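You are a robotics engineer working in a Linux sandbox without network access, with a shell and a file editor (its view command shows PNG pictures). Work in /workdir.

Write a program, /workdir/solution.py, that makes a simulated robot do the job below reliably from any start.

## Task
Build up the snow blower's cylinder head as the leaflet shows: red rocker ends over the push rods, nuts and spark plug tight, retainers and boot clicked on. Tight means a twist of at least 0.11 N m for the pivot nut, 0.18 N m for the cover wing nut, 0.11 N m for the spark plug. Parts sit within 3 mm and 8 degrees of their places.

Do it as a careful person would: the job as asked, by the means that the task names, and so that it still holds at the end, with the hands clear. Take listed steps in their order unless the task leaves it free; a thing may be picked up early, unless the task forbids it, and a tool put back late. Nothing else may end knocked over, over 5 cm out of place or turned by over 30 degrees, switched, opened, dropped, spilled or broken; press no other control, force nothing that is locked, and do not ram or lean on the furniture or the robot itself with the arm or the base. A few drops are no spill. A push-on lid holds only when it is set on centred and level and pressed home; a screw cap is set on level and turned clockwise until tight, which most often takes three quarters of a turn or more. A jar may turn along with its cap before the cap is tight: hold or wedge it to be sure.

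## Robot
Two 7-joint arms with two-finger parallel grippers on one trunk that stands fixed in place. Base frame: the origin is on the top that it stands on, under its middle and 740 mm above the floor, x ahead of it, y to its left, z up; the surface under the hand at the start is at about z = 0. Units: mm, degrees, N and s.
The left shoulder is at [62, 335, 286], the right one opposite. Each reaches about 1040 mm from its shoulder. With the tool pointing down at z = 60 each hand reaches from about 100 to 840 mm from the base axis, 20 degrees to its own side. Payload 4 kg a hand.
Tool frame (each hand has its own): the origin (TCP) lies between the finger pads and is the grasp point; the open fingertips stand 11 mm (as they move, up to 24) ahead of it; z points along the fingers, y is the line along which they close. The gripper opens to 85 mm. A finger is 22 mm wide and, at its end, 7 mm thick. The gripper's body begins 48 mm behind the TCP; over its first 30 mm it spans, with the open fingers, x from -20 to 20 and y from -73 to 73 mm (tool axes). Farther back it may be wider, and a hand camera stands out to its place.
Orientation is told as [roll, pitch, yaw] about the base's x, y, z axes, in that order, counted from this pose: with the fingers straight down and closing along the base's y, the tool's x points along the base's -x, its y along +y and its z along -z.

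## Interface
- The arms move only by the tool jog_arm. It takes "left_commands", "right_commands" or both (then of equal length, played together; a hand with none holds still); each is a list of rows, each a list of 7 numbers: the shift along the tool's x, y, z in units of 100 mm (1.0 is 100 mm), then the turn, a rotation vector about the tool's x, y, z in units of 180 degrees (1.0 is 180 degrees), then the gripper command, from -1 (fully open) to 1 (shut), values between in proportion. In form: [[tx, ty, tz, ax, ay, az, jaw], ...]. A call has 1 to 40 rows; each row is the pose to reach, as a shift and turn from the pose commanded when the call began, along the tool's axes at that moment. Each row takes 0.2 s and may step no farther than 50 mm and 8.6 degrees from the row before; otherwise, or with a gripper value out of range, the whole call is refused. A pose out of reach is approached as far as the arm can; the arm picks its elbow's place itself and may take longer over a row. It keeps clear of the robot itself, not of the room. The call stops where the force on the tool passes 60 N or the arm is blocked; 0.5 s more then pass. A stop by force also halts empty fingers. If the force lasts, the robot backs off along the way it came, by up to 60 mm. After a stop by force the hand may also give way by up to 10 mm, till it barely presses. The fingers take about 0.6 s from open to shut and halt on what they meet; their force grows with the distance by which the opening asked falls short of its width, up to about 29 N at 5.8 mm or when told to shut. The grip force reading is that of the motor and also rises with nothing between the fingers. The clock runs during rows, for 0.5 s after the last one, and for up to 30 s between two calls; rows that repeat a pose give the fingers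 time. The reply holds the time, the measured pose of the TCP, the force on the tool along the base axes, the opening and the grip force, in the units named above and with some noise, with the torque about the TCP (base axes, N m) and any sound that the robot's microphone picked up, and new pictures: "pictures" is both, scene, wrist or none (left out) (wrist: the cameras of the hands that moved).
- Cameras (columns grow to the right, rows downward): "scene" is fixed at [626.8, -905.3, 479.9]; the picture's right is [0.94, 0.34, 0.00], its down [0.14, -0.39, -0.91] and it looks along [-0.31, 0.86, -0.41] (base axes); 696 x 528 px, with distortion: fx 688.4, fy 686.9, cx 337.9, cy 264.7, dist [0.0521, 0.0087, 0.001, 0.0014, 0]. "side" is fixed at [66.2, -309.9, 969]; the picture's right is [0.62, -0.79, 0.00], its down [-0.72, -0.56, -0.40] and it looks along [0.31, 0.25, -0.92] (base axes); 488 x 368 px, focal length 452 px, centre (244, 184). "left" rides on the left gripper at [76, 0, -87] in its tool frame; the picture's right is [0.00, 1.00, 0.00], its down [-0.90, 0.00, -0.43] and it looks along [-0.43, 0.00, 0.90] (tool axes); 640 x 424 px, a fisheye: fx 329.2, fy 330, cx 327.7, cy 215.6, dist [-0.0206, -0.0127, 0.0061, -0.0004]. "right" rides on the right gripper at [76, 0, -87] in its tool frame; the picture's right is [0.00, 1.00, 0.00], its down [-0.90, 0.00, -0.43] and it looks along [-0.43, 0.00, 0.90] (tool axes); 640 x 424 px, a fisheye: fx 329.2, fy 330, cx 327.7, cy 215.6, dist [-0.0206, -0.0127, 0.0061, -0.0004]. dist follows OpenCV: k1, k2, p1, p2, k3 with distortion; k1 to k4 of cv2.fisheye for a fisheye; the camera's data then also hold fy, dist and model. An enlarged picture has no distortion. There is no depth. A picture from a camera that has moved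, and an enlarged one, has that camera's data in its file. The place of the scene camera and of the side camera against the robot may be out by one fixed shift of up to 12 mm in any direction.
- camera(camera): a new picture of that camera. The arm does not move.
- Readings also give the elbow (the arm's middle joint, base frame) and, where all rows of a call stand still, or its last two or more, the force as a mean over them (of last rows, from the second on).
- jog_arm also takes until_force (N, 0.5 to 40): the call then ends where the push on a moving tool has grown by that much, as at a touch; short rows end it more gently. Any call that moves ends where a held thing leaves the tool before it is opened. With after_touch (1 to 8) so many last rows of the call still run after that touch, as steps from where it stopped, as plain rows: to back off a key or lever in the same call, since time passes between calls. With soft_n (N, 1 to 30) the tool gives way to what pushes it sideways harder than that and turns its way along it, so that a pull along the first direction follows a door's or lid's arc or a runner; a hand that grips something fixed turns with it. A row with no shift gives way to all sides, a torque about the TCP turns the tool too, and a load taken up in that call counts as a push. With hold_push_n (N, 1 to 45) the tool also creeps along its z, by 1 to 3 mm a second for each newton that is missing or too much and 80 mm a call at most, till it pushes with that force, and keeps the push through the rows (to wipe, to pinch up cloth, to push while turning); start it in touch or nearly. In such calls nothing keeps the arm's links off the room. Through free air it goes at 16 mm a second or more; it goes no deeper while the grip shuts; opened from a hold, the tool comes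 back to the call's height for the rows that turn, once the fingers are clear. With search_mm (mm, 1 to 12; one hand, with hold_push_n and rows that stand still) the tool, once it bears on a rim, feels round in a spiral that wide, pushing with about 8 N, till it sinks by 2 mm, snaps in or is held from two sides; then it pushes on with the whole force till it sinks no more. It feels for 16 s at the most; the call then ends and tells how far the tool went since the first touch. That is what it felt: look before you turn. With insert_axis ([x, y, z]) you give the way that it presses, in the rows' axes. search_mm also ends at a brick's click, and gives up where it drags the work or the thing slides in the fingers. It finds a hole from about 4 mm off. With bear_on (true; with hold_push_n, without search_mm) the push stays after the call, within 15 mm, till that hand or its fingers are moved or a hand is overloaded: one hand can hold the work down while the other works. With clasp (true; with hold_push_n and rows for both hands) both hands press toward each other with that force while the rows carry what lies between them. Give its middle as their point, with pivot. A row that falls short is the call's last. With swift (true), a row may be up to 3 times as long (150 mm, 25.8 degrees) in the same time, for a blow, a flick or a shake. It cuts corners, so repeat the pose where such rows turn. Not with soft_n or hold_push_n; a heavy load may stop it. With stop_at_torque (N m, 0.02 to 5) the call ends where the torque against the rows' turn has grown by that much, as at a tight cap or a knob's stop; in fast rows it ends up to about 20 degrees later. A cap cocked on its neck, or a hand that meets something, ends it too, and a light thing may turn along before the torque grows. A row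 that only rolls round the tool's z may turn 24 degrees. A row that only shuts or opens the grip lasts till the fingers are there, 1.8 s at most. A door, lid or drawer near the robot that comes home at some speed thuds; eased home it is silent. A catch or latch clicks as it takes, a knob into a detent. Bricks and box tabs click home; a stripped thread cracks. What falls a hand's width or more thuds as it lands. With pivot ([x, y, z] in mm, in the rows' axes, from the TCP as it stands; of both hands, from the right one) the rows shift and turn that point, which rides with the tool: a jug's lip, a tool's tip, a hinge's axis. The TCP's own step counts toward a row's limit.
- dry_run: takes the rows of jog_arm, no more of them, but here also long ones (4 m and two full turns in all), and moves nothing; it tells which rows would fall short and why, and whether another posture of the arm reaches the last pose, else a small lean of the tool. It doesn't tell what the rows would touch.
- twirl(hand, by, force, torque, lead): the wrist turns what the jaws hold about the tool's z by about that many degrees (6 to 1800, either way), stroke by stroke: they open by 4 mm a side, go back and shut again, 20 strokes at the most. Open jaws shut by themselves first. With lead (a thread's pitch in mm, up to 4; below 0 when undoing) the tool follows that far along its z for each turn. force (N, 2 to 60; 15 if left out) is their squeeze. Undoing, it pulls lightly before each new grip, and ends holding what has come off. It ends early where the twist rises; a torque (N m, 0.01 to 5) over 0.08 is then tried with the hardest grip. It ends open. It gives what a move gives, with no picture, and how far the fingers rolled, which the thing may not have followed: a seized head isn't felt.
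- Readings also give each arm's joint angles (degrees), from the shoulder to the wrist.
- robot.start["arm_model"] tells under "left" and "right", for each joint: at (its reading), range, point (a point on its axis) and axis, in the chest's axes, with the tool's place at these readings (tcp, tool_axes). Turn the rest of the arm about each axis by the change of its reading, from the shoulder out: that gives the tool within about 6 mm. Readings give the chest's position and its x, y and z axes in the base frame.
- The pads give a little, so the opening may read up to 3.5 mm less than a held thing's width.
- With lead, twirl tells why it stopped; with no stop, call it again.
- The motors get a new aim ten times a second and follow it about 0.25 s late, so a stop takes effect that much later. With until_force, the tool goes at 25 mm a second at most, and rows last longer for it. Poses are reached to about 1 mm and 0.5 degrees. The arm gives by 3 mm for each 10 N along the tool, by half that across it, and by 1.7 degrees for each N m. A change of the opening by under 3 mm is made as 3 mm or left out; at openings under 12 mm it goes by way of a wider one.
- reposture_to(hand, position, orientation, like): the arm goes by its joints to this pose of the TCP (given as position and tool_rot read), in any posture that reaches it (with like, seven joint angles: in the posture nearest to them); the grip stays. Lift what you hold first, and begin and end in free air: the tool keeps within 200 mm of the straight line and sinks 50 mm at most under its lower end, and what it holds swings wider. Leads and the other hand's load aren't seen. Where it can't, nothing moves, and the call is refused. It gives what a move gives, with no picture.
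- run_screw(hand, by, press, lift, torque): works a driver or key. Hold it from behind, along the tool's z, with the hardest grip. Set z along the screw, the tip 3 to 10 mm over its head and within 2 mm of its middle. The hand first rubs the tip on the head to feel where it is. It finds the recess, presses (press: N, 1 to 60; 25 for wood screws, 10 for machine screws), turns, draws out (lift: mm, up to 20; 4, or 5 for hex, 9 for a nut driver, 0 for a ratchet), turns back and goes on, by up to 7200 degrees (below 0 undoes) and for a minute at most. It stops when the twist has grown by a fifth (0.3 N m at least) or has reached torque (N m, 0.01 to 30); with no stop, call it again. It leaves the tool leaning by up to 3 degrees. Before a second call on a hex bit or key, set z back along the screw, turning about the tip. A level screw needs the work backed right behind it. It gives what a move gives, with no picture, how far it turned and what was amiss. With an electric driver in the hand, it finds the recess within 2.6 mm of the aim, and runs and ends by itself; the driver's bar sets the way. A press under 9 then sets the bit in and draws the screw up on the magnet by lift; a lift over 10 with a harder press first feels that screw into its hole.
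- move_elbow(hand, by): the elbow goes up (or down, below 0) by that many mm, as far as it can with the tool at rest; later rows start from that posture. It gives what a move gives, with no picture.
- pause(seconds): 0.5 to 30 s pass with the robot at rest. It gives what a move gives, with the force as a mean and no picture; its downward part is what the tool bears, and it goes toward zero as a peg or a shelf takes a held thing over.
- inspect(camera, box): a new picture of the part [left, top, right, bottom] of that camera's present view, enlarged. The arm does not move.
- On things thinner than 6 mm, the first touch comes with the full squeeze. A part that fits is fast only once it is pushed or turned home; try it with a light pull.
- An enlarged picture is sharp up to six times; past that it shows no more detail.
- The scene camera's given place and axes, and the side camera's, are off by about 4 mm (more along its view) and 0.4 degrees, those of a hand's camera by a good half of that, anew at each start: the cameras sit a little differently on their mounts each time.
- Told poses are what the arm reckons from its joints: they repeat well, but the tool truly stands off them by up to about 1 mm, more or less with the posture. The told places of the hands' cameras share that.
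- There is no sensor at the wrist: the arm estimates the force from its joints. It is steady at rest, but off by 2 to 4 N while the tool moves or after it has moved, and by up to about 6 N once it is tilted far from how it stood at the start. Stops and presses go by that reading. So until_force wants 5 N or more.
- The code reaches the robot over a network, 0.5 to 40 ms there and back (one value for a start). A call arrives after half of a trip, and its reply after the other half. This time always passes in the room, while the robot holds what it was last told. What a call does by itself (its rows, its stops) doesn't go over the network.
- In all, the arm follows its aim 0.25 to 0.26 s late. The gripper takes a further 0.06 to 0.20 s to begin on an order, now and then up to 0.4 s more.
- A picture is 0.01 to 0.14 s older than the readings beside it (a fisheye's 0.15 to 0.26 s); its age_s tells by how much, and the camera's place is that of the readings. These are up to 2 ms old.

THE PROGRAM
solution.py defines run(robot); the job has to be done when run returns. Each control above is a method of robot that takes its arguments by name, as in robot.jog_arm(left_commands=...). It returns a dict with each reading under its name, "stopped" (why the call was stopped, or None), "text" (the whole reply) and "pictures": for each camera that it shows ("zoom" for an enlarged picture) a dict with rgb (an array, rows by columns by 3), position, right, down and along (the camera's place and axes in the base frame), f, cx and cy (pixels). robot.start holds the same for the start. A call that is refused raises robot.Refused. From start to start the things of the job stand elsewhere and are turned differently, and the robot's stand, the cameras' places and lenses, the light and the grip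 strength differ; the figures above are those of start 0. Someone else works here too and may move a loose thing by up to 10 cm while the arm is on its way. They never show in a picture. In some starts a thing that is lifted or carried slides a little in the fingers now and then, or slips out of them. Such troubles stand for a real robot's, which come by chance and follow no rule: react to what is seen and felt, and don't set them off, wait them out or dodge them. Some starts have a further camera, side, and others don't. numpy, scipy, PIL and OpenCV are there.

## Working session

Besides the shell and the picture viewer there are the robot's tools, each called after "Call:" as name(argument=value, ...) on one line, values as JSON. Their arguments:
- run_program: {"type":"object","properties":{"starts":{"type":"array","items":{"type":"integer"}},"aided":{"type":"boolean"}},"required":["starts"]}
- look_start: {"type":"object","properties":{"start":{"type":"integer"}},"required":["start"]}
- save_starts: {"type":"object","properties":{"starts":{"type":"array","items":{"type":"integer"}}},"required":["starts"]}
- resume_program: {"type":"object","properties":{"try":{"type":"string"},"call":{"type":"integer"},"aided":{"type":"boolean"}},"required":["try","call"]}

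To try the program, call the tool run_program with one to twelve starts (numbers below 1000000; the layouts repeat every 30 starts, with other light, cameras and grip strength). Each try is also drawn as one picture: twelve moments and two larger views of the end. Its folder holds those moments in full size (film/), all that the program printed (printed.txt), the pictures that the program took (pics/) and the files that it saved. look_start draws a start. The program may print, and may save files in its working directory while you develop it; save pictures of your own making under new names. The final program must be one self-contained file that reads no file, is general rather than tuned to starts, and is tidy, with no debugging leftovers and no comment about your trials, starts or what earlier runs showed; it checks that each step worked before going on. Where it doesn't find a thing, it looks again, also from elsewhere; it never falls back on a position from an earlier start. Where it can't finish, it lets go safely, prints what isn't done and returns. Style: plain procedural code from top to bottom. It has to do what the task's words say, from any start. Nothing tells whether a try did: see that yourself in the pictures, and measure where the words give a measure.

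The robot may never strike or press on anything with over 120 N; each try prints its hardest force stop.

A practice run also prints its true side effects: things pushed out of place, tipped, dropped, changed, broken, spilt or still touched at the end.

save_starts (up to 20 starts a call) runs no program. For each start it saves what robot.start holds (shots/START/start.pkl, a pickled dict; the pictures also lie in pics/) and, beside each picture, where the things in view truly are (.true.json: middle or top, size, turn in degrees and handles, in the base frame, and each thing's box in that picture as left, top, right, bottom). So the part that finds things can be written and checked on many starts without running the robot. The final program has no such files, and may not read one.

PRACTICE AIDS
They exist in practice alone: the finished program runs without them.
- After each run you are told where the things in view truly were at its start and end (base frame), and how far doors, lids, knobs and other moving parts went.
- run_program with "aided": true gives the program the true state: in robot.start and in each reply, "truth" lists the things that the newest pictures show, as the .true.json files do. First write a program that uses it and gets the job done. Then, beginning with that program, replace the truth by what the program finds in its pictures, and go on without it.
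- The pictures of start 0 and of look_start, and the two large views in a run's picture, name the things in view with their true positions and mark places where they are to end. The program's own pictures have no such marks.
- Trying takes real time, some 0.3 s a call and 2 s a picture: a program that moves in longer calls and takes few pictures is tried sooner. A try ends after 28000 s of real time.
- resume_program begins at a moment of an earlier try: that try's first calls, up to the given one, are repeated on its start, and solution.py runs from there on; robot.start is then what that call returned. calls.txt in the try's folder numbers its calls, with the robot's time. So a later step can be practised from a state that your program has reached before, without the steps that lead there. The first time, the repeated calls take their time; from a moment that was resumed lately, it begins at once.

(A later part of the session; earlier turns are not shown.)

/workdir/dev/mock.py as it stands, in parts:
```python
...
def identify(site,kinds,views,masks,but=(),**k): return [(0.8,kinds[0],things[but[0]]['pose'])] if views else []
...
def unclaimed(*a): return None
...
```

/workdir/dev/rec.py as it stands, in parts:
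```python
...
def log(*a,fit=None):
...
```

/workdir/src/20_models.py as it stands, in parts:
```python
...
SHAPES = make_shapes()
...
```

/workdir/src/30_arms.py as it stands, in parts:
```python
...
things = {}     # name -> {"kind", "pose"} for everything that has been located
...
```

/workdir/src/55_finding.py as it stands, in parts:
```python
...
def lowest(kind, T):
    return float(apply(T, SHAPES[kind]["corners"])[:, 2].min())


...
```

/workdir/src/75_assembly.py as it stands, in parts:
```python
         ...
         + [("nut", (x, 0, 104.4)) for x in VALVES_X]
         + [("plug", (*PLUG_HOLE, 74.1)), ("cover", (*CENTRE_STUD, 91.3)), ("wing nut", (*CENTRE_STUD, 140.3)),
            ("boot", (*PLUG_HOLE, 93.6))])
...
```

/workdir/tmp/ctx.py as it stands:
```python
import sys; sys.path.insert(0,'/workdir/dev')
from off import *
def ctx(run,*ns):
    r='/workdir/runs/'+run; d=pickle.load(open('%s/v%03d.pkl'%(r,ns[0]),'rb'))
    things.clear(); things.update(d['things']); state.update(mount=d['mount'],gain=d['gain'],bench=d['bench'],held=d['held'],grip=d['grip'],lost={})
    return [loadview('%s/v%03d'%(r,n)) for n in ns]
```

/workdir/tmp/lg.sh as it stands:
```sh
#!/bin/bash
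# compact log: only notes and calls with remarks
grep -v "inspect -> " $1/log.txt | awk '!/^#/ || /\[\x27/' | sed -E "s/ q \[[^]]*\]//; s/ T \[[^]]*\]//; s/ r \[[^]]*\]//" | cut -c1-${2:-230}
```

```bash
cd /workdir; cat > tmp/rival.py <<'E'
import sys; sys.path.insert(0,'/workdir/tmp')
from ctx import *
import re
KS=['spring','retainer','rocker','nut','wing nut','boot','plug']
runs=sys.argv[1:]
for f in sorted(sum([glob.glob('/workdir/runs/%s/log.txt'%r) for r in runs],[])):
    run=f.split('/')[3]; last=[]; done=set()
    for l in open(f):
        m=re.search(r'inspect -> v(\d+)',l)
        if m: last.append(int(m.group(1)))
        elif l.startswith('examine'):
            name=re.match(r'examine (.*? \d)',l).group(1); kind=name[:-2]; ns=last[-2:]; last=[]
            if kind not in ('nut','spring') or len(ns)<2: continue
            views=ctx(run,*ns)
            if name not in things or lowest(kind,things[name]['pose'])>18: continue
            middle=things[name]['pose'][:3,3]; masks=[unclaimed(v,[name]) for v in views]; t=time.time()
            fits=identify((middle,SHAPES[kind]['radius']/2+8),KS,views,masks,[name])
            own=max([s for s,k,T in fits if k==kind]+[0]); oth=max([(s,k) for s,k,T in fits if k!=kind]+[(0,'')])
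            print(run,name,ns[0],round(own,2),round(oth[0],2),oth[1],'margin',round(own-oth[0],2),'t',round(time.time()-t,1),flush=True)
        elif not l.startswith(('#','alike','reposture','SWING')): last=[]
E
export OMP_NUM_THREADS=1; (python3 tmp/rival.py '031_*' > tmp/r1.txt &  python3 tmp/rival.py '030_*' > tmp/r2.txt; wait); cat tmp/r1.txt tmp/r2.txt | wc -l; cat tmp/r1.txt tmp/r2.txt | sed 's/wing nut/wing/' | sort -k9 -n | head -40
```

```text
573
031_start200 spring 2 27 0 0.28 wing margin -0.28 t 0.9
030_start154 spring 2 40 0 0.27 plug margin -0.27 t 0.9
031_start184 spring 1 28 0 0.27 nut margin -0.27 t 0.9
031_start208 nut 2 116 0.69 0.91 wing margin -0.23 t 0.8
031_start208 nut 2 123 0.7 0.91 wing margin -0.21 t 0.8
030_start159 nut 1 103 0.25 0.25 wing margin -0.0 t 0.9
030_start164 spring 2 33 0.84 0  margin 0.84 t 0.6
031_start204 nut 2 130 0.25 0.25 wing margin 0.0 t 0.9
alike boot [0.14]
alike boot [0.16]
alike boot [0.24]
alike boot [0.34]
alike boot [0.36]
alike boot [0.37]
alike boot [0.43 0.4 ]
alike boot [0.44 0.38]
alike boot [0.45 0.4 ]
alike boot [0.46 0.42]
alike boot [0.46 0.42]
alike boot [0.46 0.43]
alike boot [0.46 0.43]
alike boot [0.46 0.43]
alike boot [0.46 0.43]
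alike boot [0.46 0.45]
alike boot [0.47 0.42]
alike boot [0.47 0.43]
alike boot [0.47 0.44]
alike boot [0.47 0.49]
alike boot [0.48 0.46]
alike boot [0.49 0.45]
alike boot [0.49 0.47]
alike boot [0.49 0.47]
alike boot [0.49 0.48]
alike boot [0.4]
alike boot [0.5  0.46]
alike boot [0.5  0.47]
alike boot [0.5  0.47]
alike boot [0.5  0.47]
alike boot [0.5  0.48]
alike boot [0.5 0.5]
```

```bash
cd /workdir; cat tmp/r1.txt tmp/r2.txt | grep margin | sed 's/wing nut/wing/' | awk '{print $(NF-2), $0}' | sort -n | cut -d' ' -f2- | head -24; cat tmp/r1.txt tmp/r2.txt | grep -c margin;  awk '/=====STEP 0/,/=====STEP 2/' runs/031_start204/log.txt > tmp/x/log.txt 2>/dev/null || (mkdir -p tmp/x; awk '/=====STEP 0/,/=====STEP 2/' runs/031_start204/log.txt > tmp/x/log.txt); tmp/lg.sh tmp/x 260 | grep -v "^alike" | head -70
```

```text
031_start200 spring 2 27 0 0.28 wing margin -0.28 t 0.9
030_start154 spring 2 40 0 0.27 plug margin -0.27 t 0.9
031_start184 spring 1 28 0 0.27 nut margin -0.27 t 0.9
031_start208 nut 2 116 0.69 0.91 wing margin -0.23 t 0.8
031_start208 nut 2 123 0.7 0.91 wing margin -0.21 t 0.8
030_start159 nut 1 103 0.25 0.25 wing margin -0.0 t 0.9
031_start204 nut 2 130 0.25 0.25 wing margin 0.0 t 0.9
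031_start204 spring 1 16 0.52 0.49 boot margin 0.03 t 1.4
031_start204 spring 1 27 0.41 0.38 wing margin 0.03 t 1.0
030_start154 spring 2 27 0.64 0.59 nut margin 0.05 t 0.8
031_start208 nut 2 119 0.31 0.26 wing margin 0.05 t 0.8
030_start154 spring 2 24 0.57 0.51 boot margin 0.07 t 0.6
031_start184 nut 2 128 0.62 0.52 wing margin 0.1 t 0.7
031_start184 spring 1 32 0.58 0.48 nut margin 0.1 t 1.4
030_start154 spring 2 44 0.64 0.53 nut margin 0.11 t 1.0
030_start164 spring 1 16 0.71 0.59 boot margin 0.12 t 1.0
030_start163 spring 1 16 0.75 0.61 boot margin 0.14 t 0.9
031_start193 spring 1 16 0.72 0.57 boot margin 0.14 t 0.9
030_start160 spring 1 16 0.74 0.59 boot margin 0.15 t 1.0
030_start164 spring 1 21 0.73 0.57 boot margin 0.16 t 1.0
031_start184 spring 1 16 0.65 0.5 boot margin 0.16 t 0.7
030_start154 spring 2 32 0.63 0.46 boot margin 0.17 t 1.0
030_start167 spring 2 28 0.81 0.63 boot margin 0.18 t 0.8
030_start172 spring 1 16 0.77 0.59 boot margin 0.18 t 1.0
142
=====STEP 0 spring t 77.8 real 203
examine spring 1 0.52 (array([78.83, 15.25, 18.38]), array([ 0.44, -0.12,  0.89]))
PLAN spring 1 ('right', 1, array([ 0.26, -0.97,  0.  , -2.07, -0.97, -0.26,  0.  ,  7.73,  0.  ,  0.  , -1.  , 21.34]), 3.2, 3.2)
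standoff 0.41 [-0.06 -0.34 -0.09 -0.    0.26  0.19]
gap 20.0 20
head 0.59 [-0.07 -0.13  0.    0.    0.    0.04]
in hand 0.46 [-1.24  0.31  0.64  0.47 -0.18 -0.04]
head 0.55 [0.11 0.06 0.   0.   0.   0.12]
line up 3.0 0.5
#55 jog_arm right {'right_commands': 17, 'until_force': 7} t 116.0 p [249.0, -81.0, 115.7] F [-1.3, 0.8, 1.6] g 20.0 35.8 ['stopped in row 5 (right hand): TOUCH']
landed 30.54
#56 jog_arm right {'right_commands': 3, 'hold_push_n': 8, 'search_mm': 3} t 122.1 p [246.0, -81.2, 91.8] F [0.1, -0.6, 1.2] g 20.0 35.2 ['the right tool went since the first touch: [-3.2, -0.3, -23.6]', 'stopped in row 3 (right hand): it sank and bears again, 
searched 6.6
in hand 0.45 [-0.37  0.04  0.11 -0.21 -0.93 -0.21]
head 0.55 [-0.1   0.06  0.    0.    0.   -0.03]
line up 2.9 1.5
#62 jog_arm right {'right_commands': 18, 'until_force': 7} t 127.9 p [249.2, -81.1, 115.4] F [-2.4, -0.8, 0.0] g 20.0 35.9 ['stopped in row 5 (right hand): TOUCH']
landed 30.26
#63 jog_arm right {'right_commands': 3, 'hold_push_n': 8, 'search_mm': 3} t 134.2 p [245.5, -81.1, 92.3] F [-1.2, -0.9, -0.9] g 20.0 35.6 ['the right tool went since the first touch: [-3.9, -0.3, -23.0]', 'stopped in row 3 (right hand): it sank and bears again
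searched 7.13
in hand 0.45 [-0.44 -0.06  0.32 -0.12 -0.84 -0.31]
head 0.54 [ 0.01 -0.07  0.    0.    0.   -0.04]
line up 3.0 2.3
#69 jog_arm right {'right_commands': 17, 'until_force': 7} t 140.2 p [249.3, -81.5, 115.5] F [-0.2, -1.5, -0.4] g 20.0 35.3 ['stopped in row 6 (right hand): TOUCH']
landed 30.11
#70 jog_arm right {'right_commands': 3, 'hold_push_n': 8, 'search_mm': 3} t 146.5 p [245.3, -81.1, 92.6] F [-1.2, -0.7, -1.0] g 20.0 35.2 ['the right tool went since the first touch: [-3.9, 0.2, -22.9]', 'stopped in row 3 (right hand): it sank and bears again,
searched 7.13
TROUBLE the spring did not go on
in hand 0.49 [-0.82  0.1   0.65 -0.25 -2.3   0.04]
examine spring 1 0.41 (array([ 305.3 , -378.8 ,   17.66]), array([ 0.13, -0.1 ,  0.99]))
forget spring 1 [ 315.82 -371.06   10.55]
TROUBLE the spring is not where it was seen
site [ 301.82 -376.06] 12.0 [(1.05, 'spring')]
found spring 1 [ 301.62 -376.17   10.03] [ 0. -0.  1.]
examine spring 1 0.79 (array([ 301.88, -376.56,   10.41]), array([0., 0., 1.]))
PLAN spring 1 ('right', 2, array([ 0.99, -0.  , -0.13,  2.13, -0.  , -1.  ,  0.  , -0.  , -0.13,  0.  , -0.99, 16.2 ]), np.float64(1.0), np.float64(1.3))
standoff 0.68 [-0.46  0.11 -0.04 -0.05  0.17  0.03]
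gap 20.3 20
in hand 0.71 [-1.45  0.21  1.51 -0.08 -2.67 -0.  ]
examine spring 1 0.77 (array([ 314.68, -372.16,   10.82]), array([-0., -0.,  1.]))
PLAN spring 1 ('right', 1, array([ 0.97, -0.26,  0.  ,  0.  , -0.26, -0.97,  0.  ,  0.  ,  0.  ,  0.  , -1.  , 19.34]), 4.0, 1.6)
standoff 0.67 [ 0.03  0.18 -0.08 -0.14  0.1  -0.  ]
gap 20.0 20
head 0.59 [ 0.03  0.21  0.    0.    0.   -0.09]
in hand 0.67 [-1.92  0.28  1.74 -0.17 -0.79  0.01]
head 0.56 [-0.09 -0.11  0.    0.    0.    0.12]
line up 1.0 0.9
#126 jog_arm right {'right_commands': 17, 'until_force': 7} t 231.9 p [256.9, -83.2, 89.3] F [-0.8, -1.1, 0.4] g 20.0 35.4 ['stopped in row 14 (right hand): TOUCH']
landed 5.17
#127 jog_arm right {'right_commands': 3, 'hold_push_n': 8, 'search_mm': 3} t 235.1 p [256.2, -83.7, 82.2] F [-2.6, 0.7, -0.4] g 20.0 35.5 ['the right tool went since the first touch: [-0.7, -0.2, -6.9]', 'stopped in row 3 (right hand): it sank and bears again,
searched -1.93
head 0.56 [-0.44 -0.36  0.    0.    0.   -0.05]
on seat spring 1 0.71 [ 0.03 -0.04 -1.  ] 0.2 134
CHECKPOINT 1 131
=====STEP 1 spring t 237.1 real 606
examine spring 2 0.83 (array([64.58, 77.31, 23.36]), array([-0., -0.,  1.]))
PLAN spring 2 ('right', 1, array([-0.26,  0.97,  0.  ,  0.  ,  0.97,  0.26,  0.  ,  0.  ,  0.  ,  0.  , -1.  , 19.34]), 3.6, 1.6)
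standoff 0.67 [-0.    0.09 -0.05  0.22 -0.1   0.06]
gap 19.7 20
head 0.61 [0.64 0.78 0.   0.   0.   0.01]
in hand 0.63 [-1.44  0.33  1.63 -0.17 -2.01 -0.06]
head 0.63 [-0.08 -0.62  0.    0.    0.   -0.1 ]
line up 2.9 1.8
#150 jog_arm right {'right_commands': 17, 'until_force': 7} t 266.2 p [297.5, -59.1, 89.7] F [0.8, -1.5, -0.4] g 19.7 36.0 ['stopped in row 15 (right hand): TOUCH']
landed 5.73
#151 jog_arm right {'right_commands': 3, 'hold_push_n': 8, 'search_mm': 3} t 268.6 p [296.9, -59.1, 82.4] F [-1.8, -1.1, -2.3] g 19.7 36.1 ['the right tool went since the first touch: [-0.3, 0.4, -6.2]', 'stopped in row 3 (right hand): it sank and bears again,
searched -1.55
head 0.61 [ 0.19 -0.1   0.    0.    0.   -0.04]
on seat spring 2 0.65 [-0.27 -0.2  -0.83] 0.2 137
CHECKPOINT 2 155bash: tmp/x/log.txt: No such file or directory
```

```bash
cd /workdir; ls; wc -l src/*.py; cat src/70_handling.py
```

```text
__pycache__
dev
pics
runs
shots
solution.py
src
src_019
src_022
src_023
src_025
src_030
start0
tmp
   182 src/10_geometry.py
   115 src/20_models.py
   478 src/30_arms.py
   127 src/40_cameras.py
   114 src/50_fitting.py
   248 src/55_finding.py
   366 src/57_survey.py
   332 src/60_planning.py
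   225 src/70_handling.py
   416 src/75_assembly.py
    21 src/79_run.py
  2624 total


# --------------------------------------------------------------------------------------
# Looking closely, picking up and setting down
# --------------------------------------------------------------------------------------


def fingers_in(view):
    return [(finger_solids(view["gap"], view["gap"]), view["tool"])]


def neighbours(name):
    """The solids that may hide some of this part."""
    middle = things[name]["pose"][:3, 3]
    return [(SHAPES[thing["kind"]]["solids"], thing["pose"]) for other_name, thing in things.items()
            if other_name != name and norm(thing["pose"][:3, 3] - middle) < SHAPES[thing["kind"]]["radius"] + 120]


def close_fit(kind, starts, views, firmness, covers, reach=3.0):
    """The best fit on the edges of close views, as (edge match, pose). The first start is the likeliest."""
    per_mm = min(view["f"] / norm(starts[0][:3, 3] - eye_of(view)) for view in views)
    poses = [refine(SHAPES[kind], T, views, firmness, [int(mm * per_mm) + 2 for mm in (reach, reach / 2, 0.6)], covers)
             for T in starts]
    fits = [(edge_match(SHAPES[kind], T, views, covers, max(1.0, 0.2 * per_mm)), T) for T in poses]
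    return max(fits, key=lambda fit: fit[0] + 0.08 * (fit is fits[0]))


def nut_uprightness(T, view):
    """Above 0 if the view confirms the way up of this pose of a nut, whose underside is countersunk; 0 if it can't tell."""
    facing = unit(eye_of(view) - T[:3, 3]) @ T[:3, 2]
    if abs(facing) < 0.25:
        return 0.0
    rays = np.array([turn(Z * azimuth) @ X for azimuth in np.arange(0, 360, 7.5)])
    centres = level_grid((0, 0), 0.5, 0.125, 6.3 * np.sign(facing))[:9, :9].reshape(-1, 1, 3)
    inner, outer = [sampled(view["smooth"], view, apply(T, centres + rays * radius)).mean(axis=2) for radius in (4.2, 4.65)]
    contrast = np.median(np.abs(np.log((inner + 10) / (outer + 10))), axis=1).max()
    log("ring", round(facing, 2), round(contrast, 3))
    return facing * np.clip(0.036 - contrast, -0.02, 0.02)


def carried_way_up(before, T):
    """The pose T of a retainer with the way up that it had before. One that toppled lies on the face it fell toward."""
    up = before[:3, 2]
    if abs(up @ T[:3, 2]) < 0.35:
        up = -Z * (up[:2] @ (T - before)[:2, 3])
    return T if up @ T[:3, 2] >= 0 else T @ FLIP


def spun_level(T):
    """The same pose of a round part, with its x axis level."""
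    x = np.cross(Z, T[:3, 2])
    return T if norm(x) < 0.15 else pose(np.column_stack([unit(x), np.cross(T[:3, 2], unit(x)), T[:3, 2]]), T[:3, 3])


def examine(name):
    """Looks at a loose part from close by and renews its pose."""
    thing = things[name]
    kind, size, middle = thing["kind"], SHAPES[thing["kind"]]["radius"], thing["pose"][:3, 3]
    views, aloft = [], lowest(kind, thing["pose"]) > 18
    for hand in (hand_for(middle), other(hand_for(middle))):
        if widest_angle([middle - eye_of(view) for view in views]) < 20:
            activate(hand)
            views += look_at(hand, middle, max(35, 1.2 * size + (16 if kind == "rod" else 8)), 180 + size, 2,
                             [name, "head"] if aloft else [name], thing.setdefault("seen from", []))
    thing["seen from"] = [eye_of(view) for view in views] if thing["failed"] else []
    masks, sureness, T = [unclaimed(view, [name]) for view in views], 0, None
    if views and aloft:
        starts = [shifted(thing["pose"], Z * lift) for lift in (0, -4, 4)] + look_alikes(kind, thing["pose"])
        match, T = close_fit(kind, starts, views, firmness_of((2, 2, 3, 5, 5, 10)), neighbours(name))
        sureness = match + 0.2
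    elif views and kind == "rod":
        sureness, T = best_fit(kind, [thing["pose"]], views, masks, neighbours(name))
    if sureness < 0.5 and not aloft:
        fits = identify((middle, 40 if kind == "rod" else size / 2 + 8), [kind], views, masks, [name])
        sureness, _, T = fits[0] if fits else (0, None, None)
    log("examine", name, round(sureness, 2), T is None or (T[:3, 3], T[:3, 2]), fit=T is not None and (kind, T, views, ()))
    if sureness < 0.5:
        forget(name, middle)
        state["mistaken"].append((kind, middle))
        raise Trouble("the %s is not where it was seen" % kind)
    for _ in range(3) if kind == "nut" else ():
        uprightness = sum(nut_uprightness(T, view) for view in views)
        T = T if uprightness >= 0 else T @ FLIP
        if abs(uprightness) > 0.004:
            break
        views += look_at(state["hand"], T[:3, 3], 35, 180 + size, 1, [name], [eye_of(view) for view in views])
        T = close_fit(kind, [T], views, firmness_of((1, 1, 0.4, 2, 2, 2)), neighbours(name), 1.5)[1]
    T = carried_way_up(thing["pose"], T) if kind == "retainer" else T
    thing["pose"] = spun_level(T) if kind in ROUND and kind != "plug" else T


def held_pose(hand):
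    return tool_pose(hand) @ state["grip"]


def look_in_hand(hand):
    """Renews the held part's pose in the hand, where it may have slid or swung."""
    kind = things[state["held"][hand]]["kind"]
    if finger_gap(hand) < 2.5:
        raise Trouble("the %s slipped out of the fingers" % kind)
    view = snap(hand, held_pose(hand)[:3, 3], SHAPES[kind]["radius"] + 14)
    pads = pose(None, (0, 0, fingertip(finger_gap(hand)) - 5))
    starts = [view["tool"] @ pads @ pose(turn(Y * swing), (x, 0, z)) @ inv(pads) @ state["grip"]
              for swing in (0, -12, 12) for x, z in ((0, 0), (0, 4), (0, 8), (-4, 2), (4, 2))]
    match, T = close_fit("rod ends" if kind == "rod" else kind, starts, [view],
                         firmness_of((1.5, 0.5, 1.5, 1, 4, 2), view["tool"]), fingers_in(view))
    log("in hand", round(match, 2), step_between(state["grip"], inv(view["tool"]) @ T), fit=(kind, T, [view], fingers_in(view)))
    state["grip"] = inv(view["tool"]) @ T


def withdraw(hand):
    """Lifts the hand clear of whatever is on the bench."""
    here, gap = tool_pose(hand), max(state["opening"][hand], finger_gap(hand))
    if here[2, 3] < CRUISE:
        cloud = obstacles([state["held"][hand]], here[:3, 3])
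        ways = [straight(here, back, 12) + straight(back, shifted(back, Z * max(1, CRUISE - back[2, 3])), 20)
                for back in (shifted(here, 12 * Z - here[:3, 2] * length) for length in (0, 50, 110))]
        follow(hand, max(ways, key=lambda way: min(min(finger_clearance(T, gap, gap, cloud), palm_clearance(T, cloud), 1)
                                                   for T in way[1:])))


def pick_up(name, plan):
    hand, thing, grasp = plan["hand"], things[name], plan["grasp"]
    kind, planned = thing["kind"], thing["pose"]
    activate(hand)
    thing["failed"].append(plan["pick"]["way"][-1])
    travel(hand, plan["pick"]["way"][0], opening=plan["pick"]["opening"])
    view = snap(hand, planned[:3, 3], SHAPES[kind]["radius"] + 12)
    covers = fingers_in(view) + neighbours(name)
    match, T = close_fit(kind, [planned], [view], firmness_of((1.5, 1.5, 0.4, 0.5, 0.5, 1)), covers, 2)
    log("standoff", round(match, 2), step_between(planned, T), fit=(kind, T, [view], covers))
    if match < 0.2 or norm((T - planned)[:3, 3]) > 1.5 + len(thing["failed"]):
        raise Trouble("the %s is not seen where it should be under the hand" % kind)
    thing["pose"] = T
    top, raised, goal = [shifted(A, T[:3, 3] - planned[:3, 3]) for A in plan["pick"]["way"]]
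    glide(hand, raised, 15)
    glide(hand, goal, 6, 1, until_force=9)
    if norm(tool_pose(hand)[:3, 3] - goal[:3, 3]) < 2.5:
        state["grip"] = inv(tool_pose(hand)) @ T
        state["grip"][1, 3] *= kind not in ROUND
        set_opening(hand, 0)
        log("gap", finger_gap(hand), grasp["width"])
        if -(9 if kind == "boot" else 4) < finger_gap(hand) - grasp["width"] < 2:
            state["held"][hand] = name
        if not state["held"][hand] or not glide(hand, raised, 6, until_force=16) and finger_gap(hand) > 2.5:
            state["held"][hand] = None
            set_opening(hand, plan["pick"]["opening"])
    if state["held"][hand]:
        thing["failed"] = []
    if not follow(hand, straight(tool_pose(hand), raised, 6) + straight(raised, top, 15)) or not state["held"][hand]:
        raise Trouble("the %s was not picked up" % kind)


def push(name, hand, way, end, on_top):
    """Slides the part along the bench with the fingertips, which stand behind it or bear on top of it."""
    top, raised, start = way
    activate(hand)
    things[name]["failed"].append(start)
    travel(hand, top, opening=0)
    glide(hand, raised, 15, 2)
    if on_top:
        glide(hand, shifted(start, -Z * 3), 2.5, 1, until_force=6)
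        glide(hand, shifted(tool_pose(hand), -Z * 1.5), rest=1)
        glide(hand, shifted(tool_pose(hand), (end - start)[:3, 3]), 4, 1, until_force=20)
    elif glide(hand, start, 6, 1, until_force=9):
        glide(hand, end, 5, 1, until_force=10)
    else:
        raise Trouble("the fingers did not get down behind the %s" % things[name]["kind"])
    direction = unit((end - start)[:3, 3])
    pushed = (tool_pose(hand) - start)[:3, 3] @ direction - 3
    things[name]["pose"] = shifted(things[name]["pose"], direction * max(0, pushed))
    glide(hand, shifted(tool_pose(hand), 8 * Z if on_top else -5 * direction), 5)
    withdraw(hand)


def hang(hand):
    """How far the held part may reach below the fingers."""
    form = SHAPES[things[state["held"][hand]]["kind"]]
    return float(max(0, np.linalg.norm(apply(state["grip"], form["corners"]), axis=1).max() - 15))


def rise(hand, by):
    here = tool_pose(hand)
    clear = shifted(here, Z * min(by, 12))
    return follow(hand, straight(here, clear, 6) + straight(clear, shifted(here, Z * by), 25))


def let_go(hand, opening):
    things[state["held"][hand]]["pose"] = held_pose(hand)
    set_opening(hand, opening)
    state["held"][hand] = None


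def set_down(hand, place):
    name, goal = state["held"][hand], place["way"][-1]
    kind = things[name]["kind"]
    travel(hand, shifted(goal, Z * 40), hang(hand))
    look_in_hand(hand)
    lean = turn_between((goal @ state["grip"])[:3, 2], place["pose"][:3, 2])
    if 4 < norm(rotvec_of(lean)) < 30 and within_reach(hand, pose(lean @ goal[:3, :3], goal[:3, 3])):
        goal = pose(lean @ goal[:3, :3], goal[:3, 3])
    fingers = apply(goal, finger_hull(finger_gap(hand), place["opening"])["corners"])[:, 2].min()
    goal = shifted(goal, Z * max(lowest(kind, place["pose"]) - lowest(kind, goal @ state["grip"]),
                                 lowest(kind, place["settled"]) + 1.2 - fingers))
    glide(hand, shifted(goal, Z * 6), 15)
    glide(hand, shifted(goal, -Z * 0.5), 2.5, 1, until_force=6)
    let_go(hand, place["opening"])
    things[name]["pose"] = pose(place["settled"], (*things[name]["pose"][:2, 3], place["settled"][2, 3]))
    rise(hand, 50)


def put_aside(hand):
    """Sets the held part down on an open spot, leaning as it does now."""
    name = state["held"][hand]
    for spot in free_spots(name, [hand]):
        for yaw in sorted(range(-180, 180, 20), key=abs):
            T = pose(turn(Z * yaw) @ tool_pose(hand)[:3, :3])
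            P = T @ state["grip"]
            fingers = apply(T, finger_hull(finger_gap(hand), finger_gap(hand) + 12)["corners"])[:, 2].min()
            T = shifted(T, spot - P[:3, 3] * (1, 1, 0) + Z * max(-lowest(things[name]["kind"], P), 1.3 - fingers))
            entry = is_easy(hand, T) and access(hand, T, finger_gap(hand) + 5, obstacles([name], spot), False)
            if entry:
                P = T @ state["grip"]
                return set_down(hand, {**entry, "pose": P, "settled": shifted(P, Z * (spot[2] - lowest(things[name]["kind"], P)))})
    raise Trouble("there is no room to set the %s down" % things[name]["kind"])
```

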